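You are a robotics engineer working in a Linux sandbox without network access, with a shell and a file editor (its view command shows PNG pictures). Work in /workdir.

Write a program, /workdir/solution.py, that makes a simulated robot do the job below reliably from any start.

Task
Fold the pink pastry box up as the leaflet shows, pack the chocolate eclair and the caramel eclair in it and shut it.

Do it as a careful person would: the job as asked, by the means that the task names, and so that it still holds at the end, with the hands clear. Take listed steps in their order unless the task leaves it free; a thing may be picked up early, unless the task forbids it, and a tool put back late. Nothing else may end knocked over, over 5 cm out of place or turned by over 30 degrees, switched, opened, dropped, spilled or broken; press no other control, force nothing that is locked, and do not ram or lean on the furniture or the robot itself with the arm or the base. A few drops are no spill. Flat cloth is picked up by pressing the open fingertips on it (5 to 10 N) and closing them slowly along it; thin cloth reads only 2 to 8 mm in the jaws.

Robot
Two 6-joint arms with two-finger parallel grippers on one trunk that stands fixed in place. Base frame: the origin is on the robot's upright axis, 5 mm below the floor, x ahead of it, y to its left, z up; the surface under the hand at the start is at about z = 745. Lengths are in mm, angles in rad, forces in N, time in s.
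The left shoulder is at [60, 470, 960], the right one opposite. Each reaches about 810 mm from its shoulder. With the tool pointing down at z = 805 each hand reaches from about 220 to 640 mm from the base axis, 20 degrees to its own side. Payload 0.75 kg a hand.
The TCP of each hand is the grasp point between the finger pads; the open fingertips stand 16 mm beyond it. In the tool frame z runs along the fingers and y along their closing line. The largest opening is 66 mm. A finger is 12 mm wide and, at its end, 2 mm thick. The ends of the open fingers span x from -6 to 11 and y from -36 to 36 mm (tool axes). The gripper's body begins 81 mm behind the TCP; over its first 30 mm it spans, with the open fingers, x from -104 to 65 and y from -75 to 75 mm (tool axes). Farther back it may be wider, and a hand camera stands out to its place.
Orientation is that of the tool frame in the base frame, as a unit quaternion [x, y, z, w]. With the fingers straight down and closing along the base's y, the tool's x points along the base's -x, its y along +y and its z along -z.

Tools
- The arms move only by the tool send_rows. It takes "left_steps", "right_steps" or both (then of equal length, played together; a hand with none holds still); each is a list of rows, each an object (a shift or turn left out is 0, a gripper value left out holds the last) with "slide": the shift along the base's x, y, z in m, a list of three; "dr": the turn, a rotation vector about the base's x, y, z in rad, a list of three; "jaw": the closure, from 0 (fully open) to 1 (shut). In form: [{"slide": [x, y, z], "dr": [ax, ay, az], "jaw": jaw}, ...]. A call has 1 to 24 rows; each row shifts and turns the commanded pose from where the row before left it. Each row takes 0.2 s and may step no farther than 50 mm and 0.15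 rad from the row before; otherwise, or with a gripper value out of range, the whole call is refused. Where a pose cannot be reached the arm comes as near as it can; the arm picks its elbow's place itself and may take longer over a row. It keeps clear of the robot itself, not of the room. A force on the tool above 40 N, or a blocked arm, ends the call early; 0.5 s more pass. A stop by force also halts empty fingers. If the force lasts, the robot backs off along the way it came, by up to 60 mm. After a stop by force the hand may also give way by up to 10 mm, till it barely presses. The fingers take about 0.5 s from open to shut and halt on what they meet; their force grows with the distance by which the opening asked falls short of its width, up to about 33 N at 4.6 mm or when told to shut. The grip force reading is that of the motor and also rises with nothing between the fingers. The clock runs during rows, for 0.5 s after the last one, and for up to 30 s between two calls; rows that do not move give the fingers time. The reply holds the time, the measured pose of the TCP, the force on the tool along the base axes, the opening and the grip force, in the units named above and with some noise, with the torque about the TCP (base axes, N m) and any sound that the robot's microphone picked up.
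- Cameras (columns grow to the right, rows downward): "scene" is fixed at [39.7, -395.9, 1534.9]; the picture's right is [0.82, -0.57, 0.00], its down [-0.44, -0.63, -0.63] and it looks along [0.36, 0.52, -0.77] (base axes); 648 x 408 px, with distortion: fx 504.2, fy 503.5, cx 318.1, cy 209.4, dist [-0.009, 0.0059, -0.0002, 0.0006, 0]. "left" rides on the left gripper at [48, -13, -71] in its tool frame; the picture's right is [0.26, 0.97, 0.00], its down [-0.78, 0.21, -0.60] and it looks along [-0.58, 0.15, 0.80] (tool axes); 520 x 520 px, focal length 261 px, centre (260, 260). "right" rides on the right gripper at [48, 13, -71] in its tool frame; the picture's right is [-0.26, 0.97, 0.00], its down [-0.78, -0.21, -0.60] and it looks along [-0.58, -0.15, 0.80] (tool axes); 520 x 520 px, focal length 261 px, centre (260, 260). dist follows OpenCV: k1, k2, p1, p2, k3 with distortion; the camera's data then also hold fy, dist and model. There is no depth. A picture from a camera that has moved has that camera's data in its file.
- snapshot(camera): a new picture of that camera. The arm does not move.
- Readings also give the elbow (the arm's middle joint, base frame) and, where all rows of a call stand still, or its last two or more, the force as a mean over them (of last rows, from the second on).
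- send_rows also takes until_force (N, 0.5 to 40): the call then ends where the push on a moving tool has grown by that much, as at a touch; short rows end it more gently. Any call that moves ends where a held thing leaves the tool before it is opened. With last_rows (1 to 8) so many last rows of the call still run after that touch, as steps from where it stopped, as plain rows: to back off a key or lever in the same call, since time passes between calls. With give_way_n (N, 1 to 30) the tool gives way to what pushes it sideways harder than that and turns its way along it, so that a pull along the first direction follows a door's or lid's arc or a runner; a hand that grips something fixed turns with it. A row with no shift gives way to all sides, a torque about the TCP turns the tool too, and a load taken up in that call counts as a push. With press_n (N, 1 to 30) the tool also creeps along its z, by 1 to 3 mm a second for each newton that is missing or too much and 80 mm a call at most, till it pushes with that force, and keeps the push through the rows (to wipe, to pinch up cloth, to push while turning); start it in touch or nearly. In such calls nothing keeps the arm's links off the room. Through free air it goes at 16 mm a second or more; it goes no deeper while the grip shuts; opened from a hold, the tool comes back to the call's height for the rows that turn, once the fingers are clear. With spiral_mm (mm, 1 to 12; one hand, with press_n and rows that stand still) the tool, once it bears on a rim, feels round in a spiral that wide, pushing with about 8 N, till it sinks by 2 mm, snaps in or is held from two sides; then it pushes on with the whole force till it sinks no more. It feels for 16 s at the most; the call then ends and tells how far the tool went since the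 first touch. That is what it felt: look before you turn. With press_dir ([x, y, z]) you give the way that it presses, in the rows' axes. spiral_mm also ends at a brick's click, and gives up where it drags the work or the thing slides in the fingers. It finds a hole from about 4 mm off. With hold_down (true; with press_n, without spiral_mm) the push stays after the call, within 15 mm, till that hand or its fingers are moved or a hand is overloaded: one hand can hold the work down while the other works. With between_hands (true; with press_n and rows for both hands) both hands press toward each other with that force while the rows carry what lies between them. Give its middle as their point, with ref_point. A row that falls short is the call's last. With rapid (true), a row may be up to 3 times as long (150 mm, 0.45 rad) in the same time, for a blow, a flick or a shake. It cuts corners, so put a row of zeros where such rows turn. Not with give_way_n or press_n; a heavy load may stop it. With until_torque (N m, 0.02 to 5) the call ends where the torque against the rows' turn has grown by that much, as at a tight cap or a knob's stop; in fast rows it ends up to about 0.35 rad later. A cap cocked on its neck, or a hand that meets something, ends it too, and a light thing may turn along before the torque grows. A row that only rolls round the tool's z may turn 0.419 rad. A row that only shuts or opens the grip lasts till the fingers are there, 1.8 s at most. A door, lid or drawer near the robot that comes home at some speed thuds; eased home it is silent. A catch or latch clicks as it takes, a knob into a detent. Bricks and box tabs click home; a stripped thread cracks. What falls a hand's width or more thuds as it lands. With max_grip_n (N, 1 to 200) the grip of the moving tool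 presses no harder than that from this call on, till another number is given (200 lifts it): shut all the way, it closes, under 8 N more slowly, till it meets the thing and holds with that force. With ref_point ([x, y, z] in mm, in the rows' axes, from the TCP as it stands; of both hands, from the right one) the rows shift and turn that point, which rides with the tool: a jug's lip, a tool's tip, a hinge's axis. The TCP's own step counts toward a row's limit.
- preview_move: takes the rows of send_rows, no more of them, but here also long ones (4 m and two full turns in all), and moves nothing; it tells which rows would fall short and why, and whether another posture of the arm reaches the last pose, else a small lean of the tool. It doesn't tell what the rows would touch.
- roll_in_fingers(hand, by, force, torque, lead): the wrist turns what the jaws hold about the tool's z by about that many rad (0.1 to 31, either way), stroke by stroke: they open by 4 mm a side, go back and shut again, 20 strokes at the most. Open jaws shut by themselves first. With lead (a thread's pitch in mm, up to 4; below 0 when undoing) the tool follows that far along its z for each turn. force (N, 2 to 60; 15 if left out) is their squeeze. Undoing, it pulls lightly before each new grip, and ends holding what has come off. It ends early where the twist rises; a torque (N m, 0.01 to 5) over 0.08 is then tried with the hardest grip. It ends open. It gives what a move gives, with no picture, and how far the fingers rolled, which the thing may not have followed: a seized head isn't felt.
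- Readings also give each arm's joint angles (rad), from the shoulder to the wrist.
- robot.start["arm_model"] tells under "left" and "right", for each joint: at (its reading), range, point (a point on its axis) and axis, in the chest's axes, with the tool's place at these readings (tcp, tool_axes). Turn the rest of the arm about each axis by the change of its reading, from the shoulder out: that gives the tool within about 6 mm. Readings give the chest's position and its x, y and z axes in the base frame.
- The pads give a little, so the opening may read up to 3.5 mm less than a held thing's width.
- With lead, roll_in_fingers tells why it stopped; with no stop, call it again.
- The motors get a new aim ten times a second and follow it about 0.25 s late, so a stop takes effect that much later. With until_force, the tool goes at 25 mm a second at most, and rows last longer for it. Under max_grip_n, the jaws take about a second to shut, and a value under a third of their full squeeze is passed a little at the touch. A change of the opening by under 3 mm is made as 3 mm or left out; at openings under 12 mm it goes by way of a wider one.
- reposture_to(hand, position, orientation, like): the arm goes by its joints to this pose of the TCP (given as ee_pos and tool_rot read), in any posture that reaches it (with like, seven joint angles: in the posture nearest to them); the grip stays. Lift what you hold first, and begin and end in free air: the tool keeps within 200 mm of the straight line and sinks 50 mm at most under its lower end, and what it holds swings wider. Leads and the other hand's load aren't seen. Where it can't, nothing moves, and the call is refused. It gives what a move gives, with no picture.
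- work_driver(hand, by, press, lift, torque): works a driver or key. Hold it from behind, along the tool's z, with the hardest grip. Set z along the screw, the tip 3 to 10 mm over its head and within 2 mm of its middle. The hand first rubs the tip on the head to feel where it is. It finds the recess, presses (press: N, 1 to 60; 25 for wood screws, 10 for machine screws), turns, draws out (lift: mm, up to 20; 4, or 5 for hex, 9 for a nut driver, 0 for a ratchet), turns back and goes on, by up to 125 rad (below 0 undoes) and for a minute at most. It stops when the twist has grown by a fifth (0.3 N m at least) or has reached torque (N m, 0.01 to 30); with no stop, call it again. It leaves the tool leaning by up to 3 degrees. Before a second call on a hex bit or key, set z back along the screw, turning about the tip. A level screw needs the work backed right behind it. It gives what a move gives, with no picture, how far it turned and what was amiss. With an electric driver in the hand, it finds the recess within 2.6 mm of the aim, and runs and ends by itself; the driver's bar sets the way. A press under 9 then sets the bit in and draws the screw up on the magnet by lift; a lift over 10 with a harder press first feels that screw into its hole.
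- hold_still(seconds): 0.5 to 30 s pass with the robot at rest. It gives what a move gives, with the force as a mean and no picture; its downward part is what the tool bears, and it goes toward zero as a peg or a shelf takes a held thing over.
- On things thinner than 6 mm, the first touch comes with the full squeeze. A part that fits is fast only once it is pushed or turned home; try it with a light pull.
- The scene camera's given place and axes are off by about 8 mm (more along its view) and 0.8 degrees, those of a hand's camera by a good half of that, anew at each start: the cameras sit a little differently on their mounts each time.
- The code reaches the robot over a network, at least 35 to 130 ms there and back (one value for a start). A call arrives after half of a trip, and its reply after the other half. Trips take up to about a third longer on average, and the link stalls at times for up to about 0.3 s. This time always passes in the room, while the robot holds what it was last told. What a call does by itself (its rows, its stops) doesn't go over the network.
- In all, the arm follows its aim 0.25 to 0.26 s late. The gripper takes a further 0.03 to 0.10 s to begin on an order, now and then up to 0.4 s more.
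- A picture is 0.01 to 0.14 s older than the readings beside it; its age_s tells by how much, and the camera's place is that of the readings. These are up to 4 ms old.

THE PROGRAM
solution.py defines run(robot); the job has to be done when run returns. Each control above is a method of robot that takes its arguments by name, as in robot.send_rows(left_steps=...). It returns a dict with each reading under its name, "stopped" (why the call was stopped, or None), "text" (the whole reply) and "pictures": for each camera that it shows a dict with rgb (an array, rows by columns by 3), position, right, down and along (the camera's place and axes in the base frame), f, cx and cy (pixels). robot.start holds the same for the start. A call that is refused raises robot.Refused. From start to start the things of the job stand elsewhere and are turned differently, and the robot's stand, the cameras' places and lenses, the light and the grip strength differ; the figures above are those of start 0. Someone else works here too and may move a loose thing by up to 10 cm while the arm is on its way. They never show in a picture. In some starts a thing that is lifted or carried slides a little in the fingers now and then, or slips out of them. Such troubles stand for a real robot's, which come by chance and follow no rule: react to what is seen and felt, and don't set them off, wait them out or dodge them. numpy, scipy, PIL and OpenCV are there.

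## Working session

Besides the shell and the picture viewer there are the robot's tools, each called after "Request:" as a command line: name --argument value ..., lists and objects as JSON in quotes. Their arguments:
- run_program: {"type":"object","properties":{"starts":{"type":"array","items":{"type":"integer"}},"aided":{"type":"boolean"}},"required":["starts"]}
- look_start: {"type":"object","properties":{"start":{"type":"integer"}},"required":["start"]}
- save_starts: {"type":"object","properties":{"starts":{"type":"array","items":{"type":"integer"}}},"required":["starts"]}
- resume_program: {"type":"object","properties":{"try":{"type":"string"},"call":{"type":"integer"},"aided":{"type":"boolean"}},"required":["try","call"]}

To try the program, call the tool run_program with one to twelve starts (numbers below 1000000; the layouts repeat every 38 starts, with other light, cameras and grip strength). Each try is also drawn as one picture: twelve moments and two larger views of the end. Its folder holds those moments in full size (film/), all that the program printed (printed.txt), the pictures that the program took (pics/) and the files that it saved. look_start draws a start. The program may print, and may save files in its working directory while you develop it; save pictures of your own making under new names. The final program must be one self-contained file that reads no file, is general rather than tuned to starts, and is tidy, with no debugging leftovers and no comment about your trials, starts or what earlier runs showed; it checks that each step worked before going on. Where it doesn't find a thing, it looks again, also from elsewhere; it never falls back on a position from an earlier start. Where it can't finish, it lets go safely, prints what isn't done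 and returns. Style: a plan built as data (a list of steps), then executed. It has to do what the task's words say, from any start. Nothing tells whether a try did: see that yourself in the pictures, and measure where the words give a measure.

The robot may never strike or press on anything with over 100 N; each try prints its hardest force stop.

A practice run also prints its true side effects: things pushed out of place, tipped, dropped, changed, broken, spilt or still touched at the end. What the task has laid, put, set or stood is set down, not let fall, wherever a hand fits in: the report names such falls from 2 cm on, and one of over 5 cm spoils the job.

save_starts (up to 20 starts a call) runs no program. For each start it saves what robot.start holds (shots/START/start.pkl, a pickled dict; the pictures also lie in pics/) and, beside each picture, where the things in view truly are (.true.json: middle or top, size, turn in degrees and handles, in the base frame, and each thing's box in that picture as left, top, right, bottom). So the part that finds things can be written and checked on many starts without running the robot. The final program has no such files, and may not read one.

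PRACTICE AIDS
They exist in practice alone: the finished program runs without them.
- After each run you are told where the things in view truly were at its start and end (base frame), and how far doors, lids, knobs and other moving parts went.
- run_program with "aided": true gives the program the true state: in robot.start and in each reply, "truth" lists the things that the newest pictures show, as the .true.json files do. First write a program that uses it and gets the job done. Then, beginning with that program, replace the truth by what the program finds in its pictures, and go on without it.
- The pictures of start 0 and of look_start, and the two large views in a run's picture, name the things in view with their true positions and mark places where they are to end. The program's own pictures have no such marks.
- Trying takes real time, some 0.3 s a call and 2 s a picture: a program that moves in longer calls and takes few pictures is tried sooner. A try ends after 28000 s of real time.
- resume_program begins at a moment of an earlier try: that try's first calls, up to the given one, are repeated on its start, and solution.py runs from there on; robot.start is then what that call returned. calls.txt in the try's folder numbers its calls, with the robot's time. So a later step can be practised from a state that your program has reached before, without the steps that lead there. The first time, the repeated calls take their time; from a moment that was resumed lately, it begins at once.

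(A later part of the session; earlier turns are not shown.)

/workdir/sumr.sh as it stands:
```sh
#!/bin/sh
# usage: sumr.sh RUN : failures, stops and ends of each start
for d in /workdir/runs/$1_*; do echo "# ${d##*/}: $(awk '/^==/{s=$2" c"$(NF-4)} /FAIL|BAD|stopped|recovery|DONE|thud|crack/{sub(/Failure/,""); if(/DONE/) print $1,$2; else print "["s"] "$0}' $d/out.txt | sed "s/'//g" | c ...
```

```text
truly, parts that move: pink pastry box back wall turns from 90 (shut) to 0 (open) degrees: -0 at the start, -0 to 149.3 on the way, 91.2 at the end; pink pastry box right outer wall turns from 90 (shut) to 0 (open) degrees: -0 at the start, -0 to 90.5 on the way, 89.5 at the end; pink pastry box right back ear turns from 90 (shut) to 0 (open) degrees: 0 at the start, -31.4 to 157.9 on the way, 89.4 at the end; pink pastry box front wall turns from 90 (shut) to 0 (open) degrees: 0 at the start, 0 to 90 on the way, 89.3 at the end; pink pastry box right wall top turns from 90 (shut) to 0 (open) degrees: -0 at the start, -0 to 98.3 on the way, 83 at the end; pink pastry box right front ear turns from 90 (shut) to 0 (open) degrees: -0 at the start, -6.2 to 162.2 on the way, 89.4 at the end; pink pastry box left outer wall turns from 90 (shut) to 0 (open) degrees: -0 at the start, -0 to 90.6 on the way, 89.5 at the end; pink pastry box left back ear turns from 90 (shut) to 0 (open) degrees: 0 at the start, -31.4 to 151.3 on the way, 89.4 at the end

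start 137: the program ran to its end; ended at 1123 s after 599 calls; force stops 0; side effects: none; picture: runs/065_start137/film.png
truly, at the start (base frame, mm): pink pastry box middle [376.0, 117.0, 735.0], turned -76.0 degrees; chocolate eclair middle [506.0, -278.0, 751.0], turned 61.0 degrees; pink pastry box inside top [380.0, 118.0, 737.0], turned -76.0 degrees; caramel eclair middle [574.0, -312.0, 750.0], turned 65.0 degrees; pink pastry box front wall middle [299.0, 99.0, 735.0], turned to 0.0 degrees (shut 90.0, open 0.0); pink pastry box left front ear middle [276.0, 198.0, 735.0], turned to -0.0 degrees (shut 90.0, open 0.0); pink pastry box right front ear middle [325.0, 0.0, 735.0], turned to -0.0 degrees (shut 90.0, open 0.0); pink pastry box left outer wall middle [349.0, 225.0, 735.0], turned to -0.0 degrees (shut 90.0, open 0.0); pink pastry box right outer wall middle [402.0, 10.0, 735.0], turned to -0.0 degrees (shut 90.0, open 0.0); pink pastry box left wall top middle [342.0, 255.0, 735.0], turned to -0.0 degrees (shut 90.0, open 0.0); pink pastry box back wall middle [453.0, 136.0, 735.0], turned to -0.0 degrees (shut 90.0, open 0.0); pink pastry box right wall top middle [410.0, -20.0, 735.0], turned to -0.0 degrees (shut 90.0, open 0.0); pink pastry box right inner wall middle [417.0, -49.0, 735.0], turned to -0.0 degrees (shut 90.0, open 0.0); pink pastry box left inner wall middle [335.0, 284.0, 735.0], turned to -0.0 degrees (shut 90.0, open 0.0); white eclair tray middle [540.0, -295.0, 738.0], turned -27.0 degrees; pink pastry box left back ear middle [427.0, 235.0, 735.0], turned to 0.0 degrees (shut 90.0, open 0.0)
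truly, at the end (base frame, mm): pink pastry box right wall top middle [381.0, -89.0, 791.0], turned to 84.4 degrees (shut 90.0, open 0.0); pink pastry box right outer wall middle [381.0, -92.0, 763.0], turned to 89.5 degrees (shut 90.0, open 0.0); pink pastry box right lid wing middle [382.0, -77.0, 769.0], turned to 101.1 degrees (shut 90.0, open 0.0); pink pastry box right inner wall middle [382.0, -85.0, 764.0], turned to 94.8 degrees (shut 90.0, open 0.0); pink pastry box lid middle [383.0, -9.0, 788.0], turned to 91.3 degrees (shut 90.0, open 0.0); pink pastry box back wall middle [434.0, -10.0, 763.0], turned to 91.3 degrees (shut 90.0, open 0.0); pink pastry box tuck flap middle [334.0, -8.0, 762.0], turned to 88.2 degrees (shut 90.0, open 0.0); pink pastry box front wall middle [331.0, -8.0, 763.0], turned to 89.2 degrees (shut 90.0, open 0.0); pink pastry box left wall top middle [385.0, 71.0, 791.0], turned to 81.7 degrees (shut 90.0, open 0.0); pink pastry box left inner wall middle [385.0, 67.0, 765.0], turned to 97.5 degrees (shut 90.0, open 0.0); white eclair tray middle [540.0, -295.0, 738.0], turned -27.0 degrees; pink pastry box left outer wall middle [385.0, 75.0, 763.0], turned to 89.5 degrees (shut 90.0, open 0.0)
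truly, parts that move: pink pastry box front wall turns from 90 (shut) to 0 (open) degrees: 0 at the start, 0 to 90.2 on the way, 89.2 at the end; pink pastry box left front ear turns from 90 (shut) to 0 (open) degrees: -0 at the start, -0 to 156.3 on the way, 89.4 at the end; pink pastry box right front ear turns from 90 (shut) to 0 (open) degrees: -0 at the start, -9 to 162.1 on the way, 89.4 at the end; pink pastry box left outer wall turns from 90 (shut) to 0 (open) degrees: -0 at the start, -0 to 90.5 on the way, 89.5 at the end; pink pastry box right outer wall turns from 90 (shut) to 0 (open) degrees: -0 at the start, -0 to 90.5 on the way, 89.5 at the end; pink pastry box left wall top turns from 90 (shut) to 0 (open) degrees: -0 at the start, -0 to 98.1 on the way, 81.7 at the end; pink pastry box back wall turns from 90 (shut) to 0 (open) degrees: -0 at the start, -0 to 151.6 on the way, 91.3 at the end; pink pastry box right wall top turns from 90 (shut) to 0 (open) degrees: -0 at the start, -0 to 98.4 on the way, 84.4 at the end

start 138: the program ran to its end; ended at 1129 s after 603 calls; force stops 0; side effects: none; picture: runs/065_start138/film.png
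truly, at the start (base frame, mm): pink pastry box middle [352.0, 126.0, 733.0], turned -55.0 degrees; chocolate eclair middle [453.0, -190.0, 748.0], turned 112.0 degrees; pink pastry box inside top [356.0, 128.0, 734.0], turned -55.0 degrees; caramel eclair middle [522.0, -159.0, 748.0], turned 116.0 degrees; pink pastry box left back ear middle [358.0, 254.0, 733.0], turned to 0.0 degrees (shut 90.0, open 0.0); pink pastry box back wall middle [417.0, 171.0, 733.0], turned to -0.0 degrees (shut 90.0, open 0.0); pink pastry box left outer wall middle [289.0, 217.0, 733.0], turned to -0.0 degrees (shut 90.0, open 0.0); pink pastry box left wall top middle [272.0, 242.0, 733.0], turned to -0.0 degrees (shut 90.0, open 0.0); pink pastry box left lid wing middle [429.0, 291.0, 733.0], turned to 0.0 degrees (shut 90.0, open 0.0); pink pastry box lid middle [481.0, 215.0, 733.0], turned to -0.0 degrees (shut 90.0, open 0.0); pink pastry box left inner wall middle [254.0, 267.0, 733.0], turned to -0.0 degrees (shut 90.0, open 0.0); pink pastry box left front ear middle [230.0, 166.0, 733.0], turned to -0.0 degrees (shut 90.0, open 0.0); pink pastry box front wall middle [288.0, 81.0, 733.0], turned to 0.0 degrees (shut 90.0, open 0.0); pink pastry box right back ear middle [474.0, 86.0, 733.0], turned to 0.0 degrees (shut 90.0, open 0.0); pink pastry box right outer wall middle [416.0, 34.0, 733.0], turned to -0.0 degrees (shut 90.0, open 0.0); pink pastry box right lid wing middle [534.0, 140.0, 733.0], turned to 0.0 degrees (shut 90.0, open 0.0)
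truly, at the end (base frame, mm): pink pastry box right wall top middle [388.0, -61.0, 788.0], turned to 89.4 degrees (shut 90.0, open 0.0); pink pastry box right outer wall middle [388.0, -64.0, 761.0], turned to 89.5 degrees (shut 90.0, open 0.0); pink pastry box right lid wing middle [389.0, -49.0, 766.0], turned to 101.3 degrees (shut 90.0, open 0.0); pink pastry box right inner wall middle [388.0, -57.0, 761.0], turned to 89.9 degrees (shut 90.0, open 0.0); pink pastry box lid middle [394.0, 19.0, 786.0], turned to 91.3 degrees (shut 90.0, open 0.0); white eclair tray middle [488.0, -174.0, 735.0], turned 24.0 degrees; pink pastry box back wall middle [444.0, 16.0, 761.0], turned to 91.3 degrees (shut 90.0, open 0.0); pink pastry box front wall middle [342.0, 23.0, 760.0], turned to 89.1 degrees (shut 90.0, open 0.0); pink pastry box left wall top middle [399.0, 99.0, 788.0], turned to 91.5 degrees (shut 90.0, open 0.0); pink pastry box left lid wing middle [399.0, 87.0, 766.0], turned to 103.3 degrees (shut 90.0, open 0.0); pink pastry box left inner wall middle [399.0, 96.0, 761.0], turned to 87.8 degrees (shut 90.0, open 0.0); pink pastry box left outer wall middle [399.0, 103.0, 761.0], turned to 89.5 degrees (shut 90.0, open 0.0); leaflet middle [798.0, 126.0, 864.0], turned -82.0 degrees
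truly, parts that move: pink pastry box left back ear turns from 90 (shut) to 0 (open) degrees: 0 at the start, -29.4 to 148.4 on the way, 89.4 at the end; pink pastry box back wall turns from 90 (shut) to 0 (open) degrees: -0 at the start, -0 to 148.8 on the way, 91.3 at the end; pink pastry box left outer wall turns from 90 (shut) to 0 (open) degrees: -0 at the start, -0 to 90.6 on the way, 89.5 at the end; pink pastry box left wall top turns from 90 (shut) to 0 (open) degrees: -0 at the start, -0 to 95.9 on the way, 91.5 at the end; pink pastry box left lid wing turns from 90 (shut) to 0 (open) degrees: 0 at the start, -12 to 172 on the way, 103.3 at the end; pink pastry box lid turns from 90 (shut) to 0 (open) degrees: -0 at the start, -47.9 to 91.3 on the way, 91.3 at the end; pink pastry box left inner wall turns from 90 (shut) to 0 (open) degrees: -0 at the start, -0 to 108.6 on the way, 87.8 at the end; pink pastry box left front ear turns from 90 (shut) to 0 (open) degrees: -0 at the start, -0 to 165 on the way, 89.4 at the end

start 139: the program ran to its end; ended at 1157 s after 626 calls; force stops 0; side effects: none; picture: runs/065_start139/film.png
truly, at the start (base frame, mm): pink pastry box middle [376.0, 84.0, 748.0], turned -96.0 degrees; chocolate eclair middle [536.0, -244.0, 763.0], turned -114.0 degrees; pink pastry box inside top [380.0, 84.0, 750.0], turned -96.0 degrees; caramel eclair middle [465.0, -216.0, 763.0], turned -110.0 degrees; pink pastry box right inner wall middle [357.0, -86.0, 748.0], turned to -0.0 degrees (shut 90.0, open 0.0); pink pastry box right wall top middle [360.0, -57.0, 748.0], turned to -0.0 degrees (shut 90.0, open 0.0); white eclair tray middle [500.0, -230.0, 751.0], turned 158.0 degrees; pink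 pastry box right outer wall middle [364.0, -26.0, 748.0], turned to -0.0 degrees (shut 90.0, open 0.0); pink pastry box right back ear middle [442.0, -26.0, 748.0], turned to 0.0 degrees (shut 90.0, open 0.0); pink pastry box front wall middle [297.0, 93.0, 748.0], turned to 0.0 degrees (shut 90.0, open 0.0); pink pastry box right front ear middle [288.0, -9.0, 748.0], turned to -0.0 degrees (shut 90.0, open 0.0); pink pastry box right lid wing middle [522.0, -24.0, 748.0], turned to 0.0 degrees (shut 90.0, open 0.0); pink pastry box left front ear middle [309.0, 194.0, 748.0], turned to -0.0 degrees (shut 90.0, open 0.0); pink pastry box left outer wall middle [388.0, 195.0, 748.0], turned to -0.0 degrees (shut 90.0, open 0.0); pink pastry box back wall middle [454.0, 76.0, 748.0], turned to -0.0 degrees (shut 90.0, open 0.0); pink pastry box left wall top middle [391.0, 225.0, 748.0], turned to -0.0 degrees (shut 90.0, open 0.0)
truly, at the end (base frame, mm): pink pastry box right wall top middle [386.0, -80.0, 803.0], turned to 87.0 degrees (shut 90.0, open 0.0); pink pastry box right outer wall middle [386.0, -84.0, 776.0], turned to 89.5 degrees (shut 90.0, open 0.0); pink pastry box right inner wall middle [386.0, -77.0, 777.0], turned to 92.3 degrees (shut 90.0, open 0.0); pink pastry box right lid wing middle [387.0, -68.0, 781.0], turned to 101.0 degrees (shut 90.0, open 0.0); pink pastry box left wall top middle [386.0, 80.0, 803.0], turned to 89.1 degrees (shut 90.0, open 0.0); pink pastry box lid middle [386.0, 0.0, 801.0], turned to 91.5 degrees (shut 90.0, open 0.0); white eclair tray middle [500.0, -230.0, 751.0], turned 158.0 degrees; pink pastry box front wall middle [334.0, 0.0, 775.0], turned to 89.3 degrees (shut 90.0, open 0.0); pink pastry box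 tuck flap middle [337.0, 0.0, 774.0], turned to 88.0 degrees (shut 90.0, open 0.0); pink pastry box left outer wall middle [386.0, 83.0, 776.0], turned to 89.5 degrees (shut 90.0, open 0.0); pink pastry box left inner wall middle [386.0, 76.0, 777.0], turned to 90.2 degrees (shut 90.0, open 0.0); pink pastry box left lid wing middle [386.0, 67.0, 781.0], turned to 103.3 degrees (shut 90.0, open 0.0); pink pastry box back wall middle [437.0, 0.0, 776.0], turned to 91.2 degrees (shut 90.0, open 0.0)
truly, parts that move: pink pastry box right inner wall turns from 90 (shut) to 0 (open) degrees: -0 at the start, -0 to 108.6 on the way, 92.3 at the end; pink pastry box right wall top turns from 90 (shut) to 0 (open) degrees: -0 at the start, -0.1 to 98.4 on the way, 87 at the end; pink pastry box right outer wall turns from 90 (shut) to 0 (open) degrees: -0 at the start, -0 to 90.5 on the way, 89.5 at the end; pink pastry box right back ear turns from 90 (shut) to 0 (open) degrees: 0 at the start, -36.1 to 153.7 on the way, 89.4 at the end; pink pastry box front wall turns from 90 (shut) to 0 (open) degrees: 0 at the start, 0 to 90.4 on the way, 89.3 at the end; pink pastry box right front ear turns from 90 (shut) to 0 (open) degrees: -0 at the start, -12.3 to 157.7 on the way, 89.4 at the end; pink pastry box right lid wing turns from 90 (shut) to 0 (open) degrees: 0 at the start, 0 to 172 on the way, 101 at the end; pink pastry box left front ear turns from 90 (shut) to 0 (open) degrees: -0 at the start, -0 to 156.2 on the way, 89.4 at the end

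start 140: the program ran to its end; ended at 1195 s after 613 calls; force stops 0; side effects: none; picture: runs/065_start140/film.png
truly, at the start (base frame, mm): pink pastry box middle [370.0, 99.0, 736.0], turned -88.0 degrees; chocolate eclair middle [284.0, -449.0, 751.0], turned 123.0 degrees; pink pastry box inside top [374.0, 99.0, 738.0], turned -88.0 degrees; caramel eclair middle [346.0, -406.0, 751.0], turned 127.0 degrees; pink pastry box right outer wall middle [374.0, -12.0, 736.0], turned to -0.0 degrees (shut 90.0, open 0.0); pink pastry box right wall top middle [376.0, -43.0, 736.0], turned to -0.0 degrees (shut 90.0, open 0.0); pink pastry box right front ear middle [297.0, -7.0, 736.0], turned to -0.0 degrees (shut 90.0, open 0.0); pink pastry box right inner wall middle [377.0, -73.0, 736.0], turned to -0.0 degrees (shut 90.0, open 0.0); pink pastry box right back ear middle [452.0, 0.0, 736.0], turned to 0.0 degrees (shut 90.0, open 0.0); pink pastry box front wall middle [291.0, 95.0, 736.0], turned to 0.0 degrees (shut 90.0, open 0.0); pink pastry box back wall middle [449.0, 102.0, 736.0], turned to -0.0 degrees (shut 90.0, open 0.0); white eclair tray middle [315.0, -427.0, 739.0], turned 35.0 degrees; pink pastry box right lid wing middle [530.0, 13.0, 736.0], turned to 0.0 degrees (shut 90.0, open 0.0); pink pastry box lid middle [526.0, 105.0, 736.0], turned to -0.0 degrees (shut 90.0, open 0.0); pink pastry box left outer wall middle [365.0, 210.0, 736.0], turned to -0.0 degrees (shut 90.0, open 0.0); pink pastry box left front ear middle [288.0, 198.0, 736.0], turned to -0.0 degrees (shut 90.0, open 0.0)
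truly, at the end (base frame, mm): pink pastry box right wall top middle [389.0, -87.0, 792.0], turned to 81.5 degrees (shut 90.0, open 0.0); pink pastry box right lid wing middle [390.0, -75.0, 769.0], turned to 101.7 degrees (shut 90.0, open 0.0); pink pastry box right outer wall middle [389.0, -90.0, 764.0], turned to 89.6 degrees (shut 90.0, open 0.0); pink pastry box right inner wall middle [389.0, -83.0, 765.0], turned to 97.7 degrees (shut 90.0, open 0.0); pink pastry box lid middle [390.0, -7.0, 789.0], turned to 91.3 degrees (shut 90.0, open 0.0); pink pastry box back wall middle [440.0, -7.0, 764.0], turned to 91.3 degrees (shut 90.0, open 0.0); pink pastry box front wall middle [338.0, -6.0, 763.0], turned to 89.1 degrees (shut 90.0, open 0.0); pink pastry box left wall top middle [390.0, 74.0, 792.0], turned to 81.1 degrees (shut 90.0, open 0.0); pink pastry box left inner wall middle [390.0, 70.0, 765.0], turned to 98.1 degrees (shut 90.0, open 0.0); pink pastry box left outer wall middle [390.0, 77.0, 764.0], turned to 89.6 degrees (shut 90.0, open 0.0); leaflet middle [751.0, -159.0, 867.0], turned -107.0 degrees; white eclair tray middle [315.0, -427.0, 739.0], turned 35.0 degrees
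truly, parts that move: pink pastry box right outer wall turns from 90 (shut) to 0 (open) degrees: -0 at the start, -0 to 90.5 on the way, 89.6 at the end; pink pastry box right wall top turns from 90 (shut) to 0 (open) degrees: -0 at the start, -0 to 98.5 on the way, 81.5 at the end; pink pastry box right front ear turns from 90 (shut) to 0 (open) degrees: -0 at the start, -9.5 to 163.9 on the way, 89.4 at the end; pink pastry box right inner wall turns from 90 (shut) to 0 (open) degrees: -0 at the start, -0 to 109 on the way, 97.7 at the end; pink pastry box right back ear turns from 90 (shut) to 0 (open) degrees: 0 at the start, -41.1 to 153 on the way, 89.4 at the end; pink pastry box front wall turns from 90 (shut) to 0 (open) degrees: 0 at the start, 0 to 89.8 on the way, 89.1 at the end; pink pastry box back wall turns from 90 (shut) to 0 (open) degrees: -0 at the start, -0 to 151.7 on the way, 91.3 at the end; pink pastry box right lid wing turns from 90 (shut) to 0 (open) degrees: 0 at the start, 0 to 172 on the way, 101.7 at the end

start 143: the program ran to its end; ended at 1202 s after 621 calls; force stops 0; side effects: none; picture: runs/065_start143/film.png
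truly, at the start (base frame, mm): pink pastry box middle [372.0, 211.0, 744.0], turned -90.0 degrees; chocolate eclair middle [500.0, -148.0, 759.0], turned -51.0 degrees; pink pastry box inside top [376.0, 211.0, 745.0], turned -90.0 degrees; caramel eclair middle [443.0, -198.0, 759.0], turned -47.0 degrees; pink pastry box right inner wall middle [372.0, 39.0, 744.0], turned to -0.0 degrees (shut 90.0, open 0.0); pink pastry box left outer wall middle [373.0, 322.0, 744.0], turned to -0.0 degrees (shut 90.0, open 0.0); pink pastry box left back ear middle [450.0, 313.0, 744.0], turned to 0.0 degrees (shut 90.0, open 0.0); pink pastry box left wall top middle [373.0, 353.0, 744.0], turned to -0.0 degrees (shut 90.0, open 0.0); pink pastry box right wall top middle [372.0, 69.0, 744.0], turned to -0.0 degrees (shut 90.0, open 0.0); pink pastry box back wall middle [451.0, 211.0, 744.0], turned to -0.0 degrees (shut 90.0, open 0.0); white eclair tray middle [471.0, -173.0, 746.0], turned -139.0 degrees; pink pastry box left inner wall middle [373.0, 383.0, 744.0], turned to -0.0 degrees (shut 90.0, open 0.0); pink pastry box left front ear middle [295.0, 313.0, 744.0], turned to -0.0 degrees (shut 90.0, open 0.0); pink pastry box front wall middle [294.0, 211.0, 744.0], turned to 0.0 degrees (shut 90.0, open 0.0); pink pastry box right outer wall middle [372.0, 100.0, 744.0], turned to -0.0 degrees (shut 90.0, open 0.0); pink pastry box left lid wing middle [529.0, 302.0, 744.0], turned to 0.0 degrees (shut 90.0, open 0.0)
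truly, at the end (base frame, mm): pink pastry box right wall top middle [384.0, -60.0, 799.0], turned to 82.0 degrees (shut 90.0, open 0.0); pink pastry box right outer wall middle [384.0, -63.0, 771.0], turned to 89.5 degrees (shut 90.0, open 0.0); pink pastry box right inner wall middle [384.0, -56.0, 773.0], turned to 97.2 degrees (shut 90.0, open 0.0); pink pastry box right lid wing middle [385.0, -48.0, 777.0], turned to 101.0 degrees (shut 90.0, open 0.0); pink pastry box left wall top middle [387.0, 101.0, 799.0], turned to 88.1 degrees (shut 90.0, open 0.0); white eclair tray middle [472.0, -172.0, 746.0], turned -139.0 degrees; pink pastry box left outer wall middle [387.0, 104.0, 771.0], turned to 89.5 degrees (shut 90.0, open 0.0); pink pastry box left inner wall middle [387.0, 97.0, 772.0], turned to 91.1 degrees (shut 90.0, open 0.0); pink pastry box lid middle [386.0, 20.0, 796.0], turned to 91.5 degrees (shut 90.0, open 0.0); pink pastry box front wall middle [334.0, 21.0, 771.0], turned to 89.3 degrees (shut 90.0, open 0.0); pink pastry box tuck flap middle [337.0, 21.0, 770.0], turned to 88.0 degrees (shut 90.0, open 0.0); pink pastry box back wall middle [437.0, 20.0, 771.0], turned to 91.2 degrees (shut 90.0, open 0.0)
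truly, parts that move: pink pastry box right inner wall turns from 90 (shut) to 0 (open) degrees: -0 at the start, -0 to 108.5 on the way, 97.2 at the end; pink pastry box left outer wall turns from 90 (shut) to 0 (open) degrees: -0 at the start, -0 to 90.5 on the way, 89.5 at the end; pink pastry box left back ear turns from 90 (shut) to 0 (open) degrees: 0 at the start, -43.9 to 149.7 on the way, 89.4 at the end; pink pastry box left wall top turns from 90 (shut) to 0 (open) degrees: -0 at the start, -0 to 98.1 on the way, 88.1 at the end; pink pastry box right wall top turns from 90 (shut) to 0 (open) degrees: -0 at the start, -0 to 91.3 on the way, 82 at the end; pink pastry box back wall turns from 90 (shut) to 0 (open) degrees: -0 at the start, -0 to 152.5 on the way, 91.2 at the end; pink pastry box left inner wall turns from 90 (shut) to 0 (open) degrees: -0 at the start, -0 to 109.3 on the way, 91.1 at the end; pink pastry box left front ear turns from 90 (shut) to 0 (open) degrees: -0 at the start, -0 to 161.1 on the way, 89.4 at the end

start 145: the program ran to its end; ended at 1042 s after 551 calls; force stops 0; side effects: none; picture: runs/065_start145/film.png
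truly, at the start (base frame, mm): pink pastry box middle [391.0, 268.0, 745.0], turned -59.0 degrees; chocolate eclair middle [464.0, -96.0, 761.0], turned -78.0 degrees; pink pastry box inside top [394.0, 270.0, 747.0], turned -59.0 degrees; caramel eclair middle [391.0, -114.0, 760.0], turned -74.0 degrees; white eclair tray middle [427.0, -105.0, 748.0], turned -166.0 degrees; pink pastry box left back ear middle [404.0, 396.0, 745.0], turned to 0.0 degrees (shut 90.0, open 0.0); pink pastry box left outer wall middle [333.0, 363.0, 745.0], turned to -0.0 degrees (shut 90.0, open 0.0); pink pastry box back wall middle [458.0, 309.0, 745.0], turned to -0.0 degrees (shut 90.0, open 0.0); pink pastry box left wall top middle [317.0, 389.0, 745.0], turned to -0.0 degrees (shut 90.0, open 0.0); pink pastry box left inner wall middle [301.0, 414.0, 745.0], turned to -0.0 degrees (shut 90.0, open 0.0); pink pastry box left front ear middle [271.0, 315.0, 745.0], turned to -0.0 degrees (shut 90.0, open 0.0); pink pastry box left lid wing middle [477.0, 428.0, 745.0], turned to 0.0 degrees (shut 90.0, open 0.0); pink pastry box front wall middle [324.0, 227.0, 745.0], turned to 0.0 degrees (shut 90.0, open 0.0); pink pastry box lid middle [524.0, 350.0, 745.0], turned to -0.0 degrees (shut 90.0, open 0.0); pink pastry box right front ear middle [378.0, 140.0, 745.0], turned to -0.0 degrees (shut 90.0, open 0.0); pink pastry box right back ear middle [510.0, 221.0, 745.0], turned to 0.0 degrees (shut 90.0, open 0.0)
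truly, at the end (base frame, mm): pink pastry box left wall top middle [384.0, 162.0, 801.0], turned to 84.2 degrees (shut 90.0, open 0.0); pink pastry box left outer wall middle [384.0, 165.0, 773.0], turned to 89.5 degrees (shut 90.0, open 0.0); pink pastry box left inner wall middle [384.0, 158.0, 774.0], turned to 95.0 degrees (shut 90.0, open 0.0); white eclair tray middle [426.0, -107.0, 748.0], turned -166.0 degrees; pink pastry box right wall top middle [387.0, 1.0, 801.0], turned to 85.6 degrees (shut 90.0, open 0.0); pink pastry box lid middle [386.0, 81.0, 798.0], turned to 91.5 degrees (shut 90.0, open 0.0); pink pastry box front wall middle [334.0, 80.0, 773.0], turned to 89.3 degrees (shut 90.0, open 0.0); pink pastry box tuck flap middle [337.0, 80.0, 772.0], turned to 88.0 degrees (shut 90.0, open 0.0); pink pastry box right outer wall middle [387.0, -2.0, 773.0], turned to 89.5 degrees (shut 90.0, open 0.0); pink pastry box right inner wall middle [387.0, 5.0, 774.0], turned to 93.6 degrees (shut 90.0, open 0.0); pink pastry box back wall middle [437.0, 82.0, 773.0], turned to 91.1 degrees (shut 90.0, open 0.0)
truly, parts that move: pink pastry box left back ear turns from 90 (shut) to 0 (open) degrees: 0 at the start, -26 to 148 on the way, 89.4 at the end; pink pastry box left outer wall turns from 90 (shut) to 0 (open) degrees: -0 at the start, -0 to 90.5 on the way, 89.5 at the end; pink pastry box back wall turns from 90 (shut) to 0 (open) degrees: -0 at the start, -0 to 147.4 on the way, 91.1 at the end; pink pastry box left wall top turns from 90 (shut) to 0 (open) degrees: -0 at the start, -0 to 93.2 on the way, 84.2 at the end; pink pastry box left inner wall turns from 90 (shut) to 0 (open) degrees: -0 at the start, -0 to 109.8 on the way,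 95 at the end; pink pastry box left front ear turns from 90 (shut) to 0 (open) degrees: -0 at the start, -0 to 155.7 on the way, 89.4 at the end; pink pastry box left lid wing turns from 90 (shut) to 0 (open) degrees: 0 at the start, -12.6 to 172 on the way, 103.1 at the end; pink pastry box front wall turns from 90 (shut) to 0 (open) degrees: 0 at the start, 0 to 90.4 on the way, 89.3 at the end

start 148: the program ran to its end; ended at 151 s after 98 calls; force stops 0; side effects: none; picture: runs/065_start148/film.png
truly, at the start (base frame, mm): pink pastry box middle [359.0, 124.0, 742.0], turned -133.0 degrees; chocolate eclair middle [558.0, -196.0, 757.0], turned -95.0 degrees; pink pastry box inside top [362.0, 121.0, 743.0], turned -133.0 degrees; caramel eclair middle [482.0, -192.0, 757.0], turned -91.0 degrees; pink pastry box front wall middle [302.0, 178.0, 742.0], turned to 0.0 degrees (shut 90.0, open 0.0); pink pastry box right front ear middle [233.0, 102.0, 742.0], turned to -0.0 degrees (shut 90.0, open 0.0); pink pastry box right outer wall middle [284.0, 43.0, 742.0], turned to -0.0 degrees (shut 90.0, open 0.0); pink pastry box back wall middle [417.0, 70.0, 742.0], turned to -0.0 degrees (shut 90.0, open 0.0); pink pastry box left front ear middle [372.0, 252.0, 742.0], turned to -0.0 degrees (shut 90.0, open 0.0); pink pastry box left outer wall middle [435.0, 206.0, 742.0], turned to -0.0 degrees (shut 90.0, open 0.0); pink pastry box right wall top middle [263.0, 20.0, 742.0], turned to -0.0 degrees (shut 90.0, open 0.0); pink pastry box right back ear middle [347.0, -4.0, 742.0], turned to 0.0 degrees (shut 90.0, open 0.0); pink pastry box left wall top middle [456.0, 228.0, 742.0], turned to -0.0 degrees (shut 90.0,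 open 0.0); pink pastry box left back ear middle [486.0, 146.0, 742.0], turned to 0.0 degrees (shut 90.0, open 0.0); pink pastry box right inner wall middle [242.0, -2.0, 742.0], turned to -0.0 degrees (shut 90.0, open 0.0); pink pastry box left inner wall middle [476.0, 250.0, 742.0], turned to -0.0 degrees (shut 90.0, open 0.0)
truly, at the end (base frame, mm): pink pastry box middle [359.0, 124.0, 742.0], turned -133.0 degrees; chocolate eclair middle [559.0, -196.0, 757.0], turned -95.0 degrees; pink pastry box inside top [362.0, 121.0, 743.0], turned -133.0 degrees; caramel eclair middle [483.0, -193.0, 757.0], turned -91.0 degrees; white eclair tray middle [521.0, -194.0, 744.0], turned 177.0 degrees; pink pastry box tuck flap middle [528.0, -32.0, 742.0], turned to -0.0 degrees (shut 90.0, open 0.0); pink pastry box right lid wing middle [412.0, -50.0, 742.0], turned to 0.0 degrees (shut 90.0, open 0.0); pink pastry box left front ear middle [372.0, 252.0, 742.0], turned to -0.0 degrees (shut 90.0, open 0.0); pink pastry box front wall middle [302.0, 178.0, 742.0], turned to 0.0 degrees (shut 90.0, open 0.0); pink pastry box left outer wall middle [435.0, 206.0, 742.0], turned to -0.0 degrees (shut 90.0, open 0.0); pink pastry box lid middle [474.0, 18.0, 742.0], turned to -0.0 degrees (shut 90.0, open 0.0); pink pastry box left wall top middle [456.0, 228.0, 742.0], turned to -0.0 degrees (shut 90.0, open 0.0); pink pastry box left inner wall middle [476.0, 250.0, 742.0], turned to -0.0 degrees (shut 90.0, open 0.0); pink pastry box right back ear middle [347.0, -4.0, 742.0], turned to 0.0 degrees (shut 90.0, open 0.0); pink pastry box right front ear middle [233.0, 102.0, 742.0], turned to -0.0 degrees (shut 90.0, open 0.0); pink pastry box left back ear middle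 [486.0, 146.0, 742.0], turned to 0.0 degrees (shut 90.0, open 0.0)
truly, parts that move: pink pastry box front wall turns from 90 (shut) to 0 (open) degrees: 0 at the start, 0 to 0 on the way, 0 at the end; pink pastry box right front ear turns from 90 (shut) to 0 (open) degrees: -0 at the start, -0 to -0 on the way, -0 at the end; pink pastry box right outer wall turns from 90 (shut) to 0 (open) degrees: -0 at the start, -0 to -0 on the way, -0 at the end; pink pastry box back wall turns from 90 (shut) to 0 (open) degrees: -0 at the start, -0 to -0 on the way, -0 at the end; pink pastry box left front ear turns from 90 (shut) to 0 (open) degrees: -0 at the start, -0 to -0 on the way, -0 at the end; pink pastry box left outer wall turns from 90 (shut) to 0 (open) degrees: -0 at the start, -0 to -0 on the way, -0 at the end; pink pastry box right wall top turns from 90 (shut) to 0 (open) degrees: -0 at the start, -0 to -0 on the way, -0 at the end; pink pastry box right back ear turns from 90 (shut) to 0 (open) degrees: 0 at the start, 0 to 0 on the way, 0 at the end

start 149: the program ran to its end; ended at 852 s after 505 calls; force stops 0; side effects: none; picture: runs/065_start149/film.png
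truly, at the start (base frame, mm): pink pastry box middle [339.0, 129.0, 746.0], turned -101.0 degrees; chocolate eclair middle [498.0, -187.0, 761.0], turned -164.0 degrees; pink pastry box inside top [343.0, 128.0, 747.0], turned -101.0 degrees; caramel eclair middle [474.0, -115.0, 761.0], turned -160.0 degrees; pink pastry box front wall middle [262.0, 144.0, 746.0], turned to 0.0 degrees (shut 90.0, open 0.0); pink pastry box back wall middle [417.0, 114.0, 746.0], turned to -0.0 degrees (shut 90.0, open 0.0); pink pastry box left outer wall middle [360.0, 238.0, 746.0], turned to -0.0 degrees (shut 90.0, open 0.0); pink pastry box right outer wall middle [318.0, 20.0, 746.0], turned to -0.0 degrees (shut 90.0, open 0.0); pink pastry box left front ear middle [283.0, 244.0, 746.0], turned to -0.0 degrees (shut 90.0, open 0.0); pink pastry box left back ear middle [435.0, 215.0, 746.0], turned to 0.0 degrees (shut 90.0, open 0.0); pink pastry box right front ear middle [244.0, 44.0, 746.0], turned to -0.0 degrees (shut 90.0, open 0.0); pink pastry box right back ear middle [396.0, 14.0, 746.0], turned to 0.0 degrees (shut 90.0, open 0.0); pink pastry box left wall top middle [366.0, 268.0, 746.0], turned to -0.0 degrees (shut 90.0, open 0.0); pink pastry box right wall top middle [312.0, -10.0, 746.0], turned to -0.0 degrees (shut 90.0, open 0.0); pink pastry box lid middle [493.0, 99.0, 746.0], turned to -0.0 degrees (shut 90.0, open 0.0); pink pastry box left inner wall middle [372.0, 298.0, 746.0], turned to -0.0 degrees (shut 90.0, open 0.0)
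truly, at the end (base frame, mm): pink pastry box middle [333.0, 17.0, 746.0], turned -90.0 degrees; chocolate eclair middle [361.0, 11.0, 760.0], turned -87.0 degrees; pink pastry box inside top [337.0, 17.0, 747.0], turned -90.0 degrees; caramel eclair middle [483.0, -164.0, 761.0], turned -160.0 degrees; pink pastry box tuck flap middle [429.0, 17.0, 916.0], turned to -0.3 degrees (shut 90.0, open 0.0); pink pastry box lid middle [403.0, 17.0, 848.0], turned to -20.5 degrees (shut 90.0, open 0.0); pink pastry box right wall top middle [333.0, -63.0, 801.0], turned to 92.2 degrees (shut 90.0, open 0.0); pink pastry box right lid wing middle [403.0, -75.0, 848.0], turned to 1.2 degrees (shut 90.0, open 0.0); pink pastry box front wall middle [281.0, 17.0, 773.0], turned to 89.8 degrees (shut 90.0, open 0.0); pink pastry box left wall top middle [332.0, 97.0, 801.0], turned to 86.1 degrees (shut 90.0, open 0.0); pink pastry box right front ear middle [304.0, -63.0, 772.0], turned to 89.4 degrees (shut 90.0, open 0.0); pink pastry box right inner wall middle [333.0, -60.0, 774.0], turned to 87.1 degrees (shut 90.0, open 0.0); pink pastry box right outer wall middle [333.0, -67.0, 774.0], turned to 89.5 degrees (shut 90.0, open 0.0); pink pastry box left lid wing middle [402.0, 109.0, 848.0], turned to 2.7 degrees (shut 90.0, open 0.0); pink pastry box back wall middle [384.0, 17.0, 774.0], turned to 89.4 degrees (shut 90.0, open 0.0); pink pastry box right back ear middle [362.0, -63.0, 772.0], turned to 89.4 degrees (shut 90.0, open 0.0)
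truly, parts that move: pink pastry box front wall turns from 90 (shut) to 0 (open) degrees: 0 at the start, 0 to 90.1 on the way, 89.8 at the end; pink pastry box back wall turns from 90 (shut) to 0 (open) degrees: -0 at the start, -0 to 149.8 on the way, 89.4 at the end; pink pastry box left outer wall turns from 90 (shut) to 0 (open) degrees: -0 at the start, -0 to 90.6 on the way, 89.5 at the end; pink pastry box right outer wall turns from 90 (shut) to 0 (open) degrees: -0 at the start, -0 to 90.5 on the way, 89.5 at the end; pink pastry box left front ear turns from 90 (shut) to 0 (open) degrees: -0 at the start, -0 to 159.9 on the way, 89.4 at the end; pink pastry box left back ear turns from 90 (shut) to 0 (open) degrees: 0 at the start, -33.3 to 149.1 on the way, 89.4 at the end; pink pastry box right front ear turns from 90 (shut) to 0 (open) degrees: -0 at the start, -0 to 160.7 on the way, 89.4 at the end; pink pastry box right back ear turns from 90 (shut) to 0 (open) degrees: 0 at the start, -33.3 to 156.2 on the way, 89.4 at the end

start 151: the program ran to its end; ended at 1043 s after 539 calls; force stops 0; side effects: none; picture: runs/065_start151/film.png
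truly, at the start (base frame, mm): pink pastry box middle [422.0, 175.0, 733.0], turned -86.0 degrees; chocolate eclair middle [550.0, -98.0, 749.0], turned 154.0 degrees; pink pastry box inside top [426.0, 175.0, 735.0], turned -86.0 degrees; caramel eclair middle [580.0, -29.0, 748.0], turned 158.0 degrees; pink pastry box left outer wall middle [414.0, 285.0, 733.0], turned to -0.0 degrees (shut 90.0, open 0.0); pink pastry box left front ear middle [337.0, 271.0, 733.0], turned to -0.0 degrees (shut 90.0, open 0.0); pink pastry box right inner wall middle [435.0, 3.0, 733.0], turned to -0.0 degrees (shut 90.0, open 0.0); pink pastry box left wall top middle [412.0, 316.0, 733.0], turned to -0.0 degrees (shut 90.0, open 0.0); pink pastry box front wall middle [344.0, 169.0, 733.0], turned to 0.0 degrees (shut 90.0, open 0.0); pink pastry box left inner wall middle [409.0, 346.0, 733.0], turned to -0.0 degrees (shut 90.0, open 0.0); pink pastry box left back ear middle [492.0, 282.0, 733.0], turned to 0.0 degrees (shut 90.0, open 0.0); pink pastry box right wall top middle [433.0, 33.0, 733.0], turned to -0.0 degrees (shut 90.0, open 0.0); white eclair tray middle [565.0, -63.0, 736.0], turned 66.0 degrees; pink pastry box back wall middle [501.0, 181.0, 733.0], turned to -0.0 degrees (shut 90.0, open 0.0); pink pastry box right outer wall middle [431.0, 64.0, 733.0], turned to -0.0 degrees (shut 90.0, open 0.0); pink pastry box right front ear middle [353.0, 67.0, 733.0], turned to -0.0 degrees (shut 90.0, open 0.0)
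truly, at the end (base frame, mm): pink pastry box right wall top middle [389.0, -84.0, 789.0], turned to 84.9 degrees (shut 90.0, open 0.0); pink pastry box right outer wall middle [389.0, -87.0, 761.0], turned to 89.5 degrees (shut 90.0, open 0.0); pink pastry box right inner wall middle [389.0, -80.0, 762.0], turned to 94.3 degrees (shut 90.0, open 0.0); pink pastry box right lid wing middle [389.0, -72.0, 766.0], turned to 101.2 degrees (shut 90.0, open 0.0); pink pastry box left wall top middle [388.0, 77.0, 789.0], turned to 81.0 degrees (shut 90.0, open 0.0); pink pastry box lid middle [389.0, -3.0, 786.0], turned to 91.5 degrees (shut 90.0, open 0.0); pink pastry box front wall middle [337.0, -4.0, 760.0], turned to 89.3 degrees (shut 90.0, open 0.0); pink pastry box tuck flap middle [340.0, -4.0, 760.0], turned to 88.0 degrees (shut 90.0, open 0.0); pink pastry box left outer wall middle [388.0, 80.0, 761.0], turned to 89.6 degrees (shut 90.0, open 0.0); pink pastry box left inner wall middle [388.0, 73.0, 763.0], turned to 98.2 degrees (shut 90.0, open 0.0); pink pastry box left lid wing middle [389.0, 64.0, 767.0], turned to 103.3 degrees (shut 90.0, open 0.0); pink pastry box back wall middle [439.0, -3.0, 761.0], turned to 91.2 degrees (shut 90.0, open 0.0); white eclair tray middle [565.0, -66.0, 736.0], turned 66.0 degrees
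truly, parts that move: pink pastry box left outer wall turns from 90 (shut) to 0 (open) degrees: -0 at the start, -0 to 90.5 on the way, 89.6 at the end; pink pastry box left front ear turns from 90 (shut) to 0 (open) degrees: -0 at the start, -0 to 158.4 on the way, 89.4 at the end; pink pastry box right inner wall turns from 90 (shut) to 0 (open) degrees: -0 at the start, -0 to 110 on the way, 94.3 at the end; pink pastry box left wall top turns from 90 (shut) to 0 (open) degrees: -0 at the start, -0 to 98.3 on the way, 81 at the end; pink pastry box front wall turns from 90 (shut) to 0 (open) degrees: 0 at the start, 0 to 90.1 on the way, 89.3 at the end; pink pastry box left inner wall turns from 90 (shut) to 0 (open) degrees: -0 at the start, -0 to 108.9 on the way, 98.2 at the end; pink pastry box left back ear turns from 90 (shut) to 0 (open) degrees: 0 at the start, -59.9 to 149.4 on the way, 89.4 at the end; pink pastry box right wall top turns from 90 (shut) to 0 (open) degrees: -0 at the start, -0 to 96.2 on the way, 84.9 at the end
```

```bash
cd /workdir && ./sumr.sh 065 200 | grep -v "left the tool" | head -70
```

```text
# 065_start121: [20 c493] look#516 swing_lid:391 look:179 7s BAD err[-5 2]-2 lid=86/91 lt=90/84 li=90/95 rt=90/80 ri=90/99 rw=106/101
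[20 c493] look#521 swing_lid:391 look:185 7s BAD err[-5 2]-2 lid=86/91 lt=90/84 li=90/95 rt=90/80 ri=90/99 rw=106/101
[21 c527] look#536 press_lid:404 look:185 6s BAD err[-2 2]-0 lt=90/84 li=90/95 rt=90/80 ri=90/99 rw=106/101
[21 c527] look#540 press_lid:404 look:185 11s BAD err[-2 2]-0 lt=90/84 li=90/95 rt=90/80 ri=90/99 rw=106/101
[21 c527] look#545 press_lid:404 look:185 12s BAD err[-2 2]-0 lt=90/84 li=90/95 rt=90/80 ri=90/99 rw=106/101
[21 c527] FAIL (the box does not look as it should) [press_lid:404, look:188]
[21 c527] look#552 recover:48 12s BAD err[-2 2]-0 lt=90/84 li=90/95 rt=90/80 ri=90/99 rw=106/101
[21 c527] look#560 recover:48 find_box_again:186 5s BAD err[-2 2]-0 lt=90/84 li=90/95 rt=90/80 ri=90/99 rw=106/101
[21 c527] look#567 recover:48 find_box_again:190 look:185 12s BAD err[-2 2]-0 lt=90/84 li=90/95 rt=90/80 ri=90/99 rw=106/101
[21 c527] look#572 recover:48 find_box_again:190 look:185 6s BAD err[-2 2]-0 lt=90/84 li=90/95 rt=90/80 ri=90/99 rw=106/101
[21 c527] look#577 recover:48 find_box_again:190 look:185 12s BAD err[-2 2]-0 lt=90/84 li=90/95 rt=90/80 ri=90/99 rw=106/101
[21 c527] look#582 recover:48 find_box_again:190 look:185 6s BAD err[-2 2]-0 lt=90/84 li=90/95 rt=90/80 ri=90/99 rw=106/101
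[21 c527] look#588 recover:48 find_box_again:190 look:185 4s BAD err[-2 2]-0 lt=90/84 li=90/95 rt=90/80 ri=90/99 rw=106/101
[21 c527] recovery None
[21 c527] look#604 press_lid:404 look:185 9s BAD err[-4 1]0 lt=90/84 li=90/95 rt=90/80 ri=90/99 rw=72/101
[21 c527] look#608 press_lid:404 look:185 12s BAD err[-4 1]0 lt=90/84 li=90/95 rt=90/80 ri=90/99 rw=72/101
[21 c527] look#613 press_lid:404 look:185 12s BAD err[-4 1]0 lt=90/84 li=90/95 rt=90/80 ri=90/99 rw=72/101
[21 c527] FAIL (the box does not look as it should) [press_lid:404, look:188]
[21 c527] look#620 recover:48 12s BAD err[-4 1]0 lt=90/84 li=90/95 rt=90/80 ri=90/99 rw=72/101
[21 c527] look#628 recover:48 find_box_again:186 8s BAD err[-4 1]0 lt=90/84 li=90/95 rt=90/80 ri=90/99 rw=72/101
[21 c527] look#635 recover:48 find_box_again:190 look:185 12s BAD err[-4 1]0 lt=90/84 li=90/95 rt=90/80 ri=90/99 rw=72/101
[21 c527] look#640 recover:48 find_box_again:190 look:185 6s BAD err[-4 1]0 lt=90/84 li=90/95 rt=90/80 ri=90/99 rw=72/101
[21 c527] look#645 recover:48 find_box_again:190 look:185 11s BAD err[-4 1]0 lt=90/84 li=90/95 rt=90/80 ri=90/99 rw=72/101
[21 c527] look#650 recover:48 find_box_again:190 look:185 6s BAD err[-4 1]0 lt=90/84 li=90/95 rt=90/80 ri=90/99 rw=72/101
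[21 c527] look#656 recover:48 find_box_again:190 look:185 4s BAD err[-4 1]0 lt=90/84 li=90/95 rt=90/80 ri=90/99 rw=72/101
[21 c527] recovery None
[21 c527] look#672 press_lid:404 look:185 9s BAD err[-3 0]1 lt=90/84 li=90/95 rt=90/80 ri=90/99 rw=72/101
[21 c527] look#676 press_lid:404 look:185 11s BAD err[-2 0]1 lt=90/84 li=90/95 rt=90/80 ri=90/99 rw=72/101
[21 c527] look#681 press_lid:404 look:185 12s BAD err[-2 0]1 lt=90/84 li=90/95 rt=90/80 ri=90/99 rw=72/101
[21 c527] FAIL (the box does not look as it should) [press_lid:404, look:188]
[15 c366] FAIL (the chocolate eclair is not in the fingers) [pack:119, carry_over:105, check_load:73]
[15 c366] recovery None
[21 c566] look#575 press_lid:404 look:185 2s BAD err[-2 0]1 lt=90/83 li=90/96 rt=90/80 ri=90/99
[21 c566] look#579 press_lid:404 look:185 5s BAD err[-1 0]1 lt=90/83 li=90/96 rt=90/80 ri=90/99
[21 c566] look#584 press_lid:404 look:185 5s BAD err[-1 0]1 lt=90/83 li=90/96 rt=90/80 ri=90/99
[21 c566] FAIL (the box does not look as it should) [press_lid:404, look:188]
[21 c566] look#591 recover:48 4s BAD err[-1 0]1 lt=90/83 li=90/96 rt=90/80 ri=90/99
[21 c566] look#599 recover:48 find_box_again:186 8s BAD err[-1 0]1 lt=90/83 li=90/96 rt=90/80 ri=90/99
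[21 c566] look#606 recover:48 find_box_again:190 look:185 5s BAD err[-1 0]1 lt=90/83 li=90/96 rt=90/80 ri=90/99
[21 c566] look#611 recover:48 find_box_again:190 look:185 4s BAD err[-1 0]1 lt=90/83 li=90/96 rt=90/80 ri=90/99
[21 c566] look#616 recover:48 find_box_again:190 look:185 4s BAD err[-1 0]1 lt=90/83 li=90/96 rt=90/80 ri=90/99
[21 c566] look#621 recover:48 find_box_again:190 look:185 4s BAD err[-1 0]1 lt=90/83 li=90/96 rt=90/80 ri=90/99
[21 c566] look#627 recover:48 find_box_again:190 look:185 4s BAD err[-1 0]1 lt=90/83 li=90/96 rt=90/80 ri=90/99
[21 c566] recovery None
[21 c566] look#643 press_lid:404 look:185 3s BAD err[-3 1]1 lt=90/83 li=90/96 rt=90/80 ri=90/99
[21 c566] look#647 press_lid:404 look:185 4s BAD err[-2 0]1 lt=90/83 li=90/96 rt=90/80 ri=90/99
[21 c566] look#652 press_lid:404 look:185 3s BAD err[-2 0]1 lt=90/83 li=90/96 rt=90/80 ri=90/99
[21 c566] FAIL (the box does not look as it should) [press_lid:404, look:188]
[21 c566] look#659 recover:48 4s BAD err[-2 0]1 lt=90/83 li=90/96 rt=90/80 ri=90/99
[21 c566] look#667 recover:48 find_box_again:186 7s BAD err[-2 0]1 lt=90/83 li=90/96 rt=90/80 ri=90/99
[21 c566] look#674 recover:48 find_box_again:190 look:185 4s BAD err[-2 0]1 lt=90/83 li=90/96 rt=90/80 ri=90/99
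[21 c566] look#679 recover:48 find_box_again:190 look:185 3s BAD err[-2 0]1 lt=90/83 li=90/96 rt=90/80 ri=90/99
[21 c566] look#684 recover:48 find_box_again:190 look:185 4s BAD err[-2 0]1 lt=90/83 li=90/96 rt=90/80 ri=90/99
[21 c566] look#689 recover:48 find_box_again:190 look:185 7s BAD err[-2 0]1 lt=90/83 li=90/96 rt=90/80 ri=90/99
[21 c566] look#695 recover:48 find_box_again:190 look:185 3s BAD err[-2 0]1 lt=90/83 li=90/96 rt=90/80 ri=90/99
[21 c566] recovery None
[21 c566] look#711 press_lid:404 look:185 2s BAD err[-3 1]1 lt=90/83 li=90/96 rt=90/80 ri=90/99 rw=72/101
[21 c566] look#715 press_lid:404 look:185 3s BAD err[-2 1]1 lt=90/83 li=90/96 rt=90/80 ri=90/99 rw=72/101
DONE t1383
[21 c505] look#514 press_lid:404 look:185 2s BAD err[-6 4]0 rt=90/83 ri=90/96
[21 c505] look#518 press_lid:404 look:185 5s BAD err[-5 4]0 rt=90/83 ri=90/96
[21 c505] look#523 press_lid:404 look:185 5s BAD err[-5 4]0 rt=90/83 ri=90/96
[21 c505] FAIL (the box does not look as it should) [press_lid:404, look:188]
[21 c505] look#530 recover:48 6s BAD err[-5 4]0 rt=90/83 ri=90/96
[21 c505] look#538 recover:48 find_box_again:186 8s BAD err[-5 4]0 rt=90/83 ri=90/96
[21 c505] look#545 recover:48 find_box_again:190 look:185 13s BAD err[-5 4]0 rt=90/83 ri=90/96
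[21 c505] look#550 recover:48 find_box_again:190 look:185 4s BAD err[-5 4]0 rt=90/83 ri=90/96
[21 c505] look#555 recover:48 find_box_again:190 look:185 5s BAD err[-5 4]0 rt=90/83 ri=90/96
[21 c505] look#560 recover:48 find_box_again:190 look:185 4s BAD err[-5 4]0 rt=90/83 ri=90/96
[21 c505] look#566 recover:48 find_box_again:190 look:185 4s BAD err[-5 4]0 rt=90/83 ri=90/96
```

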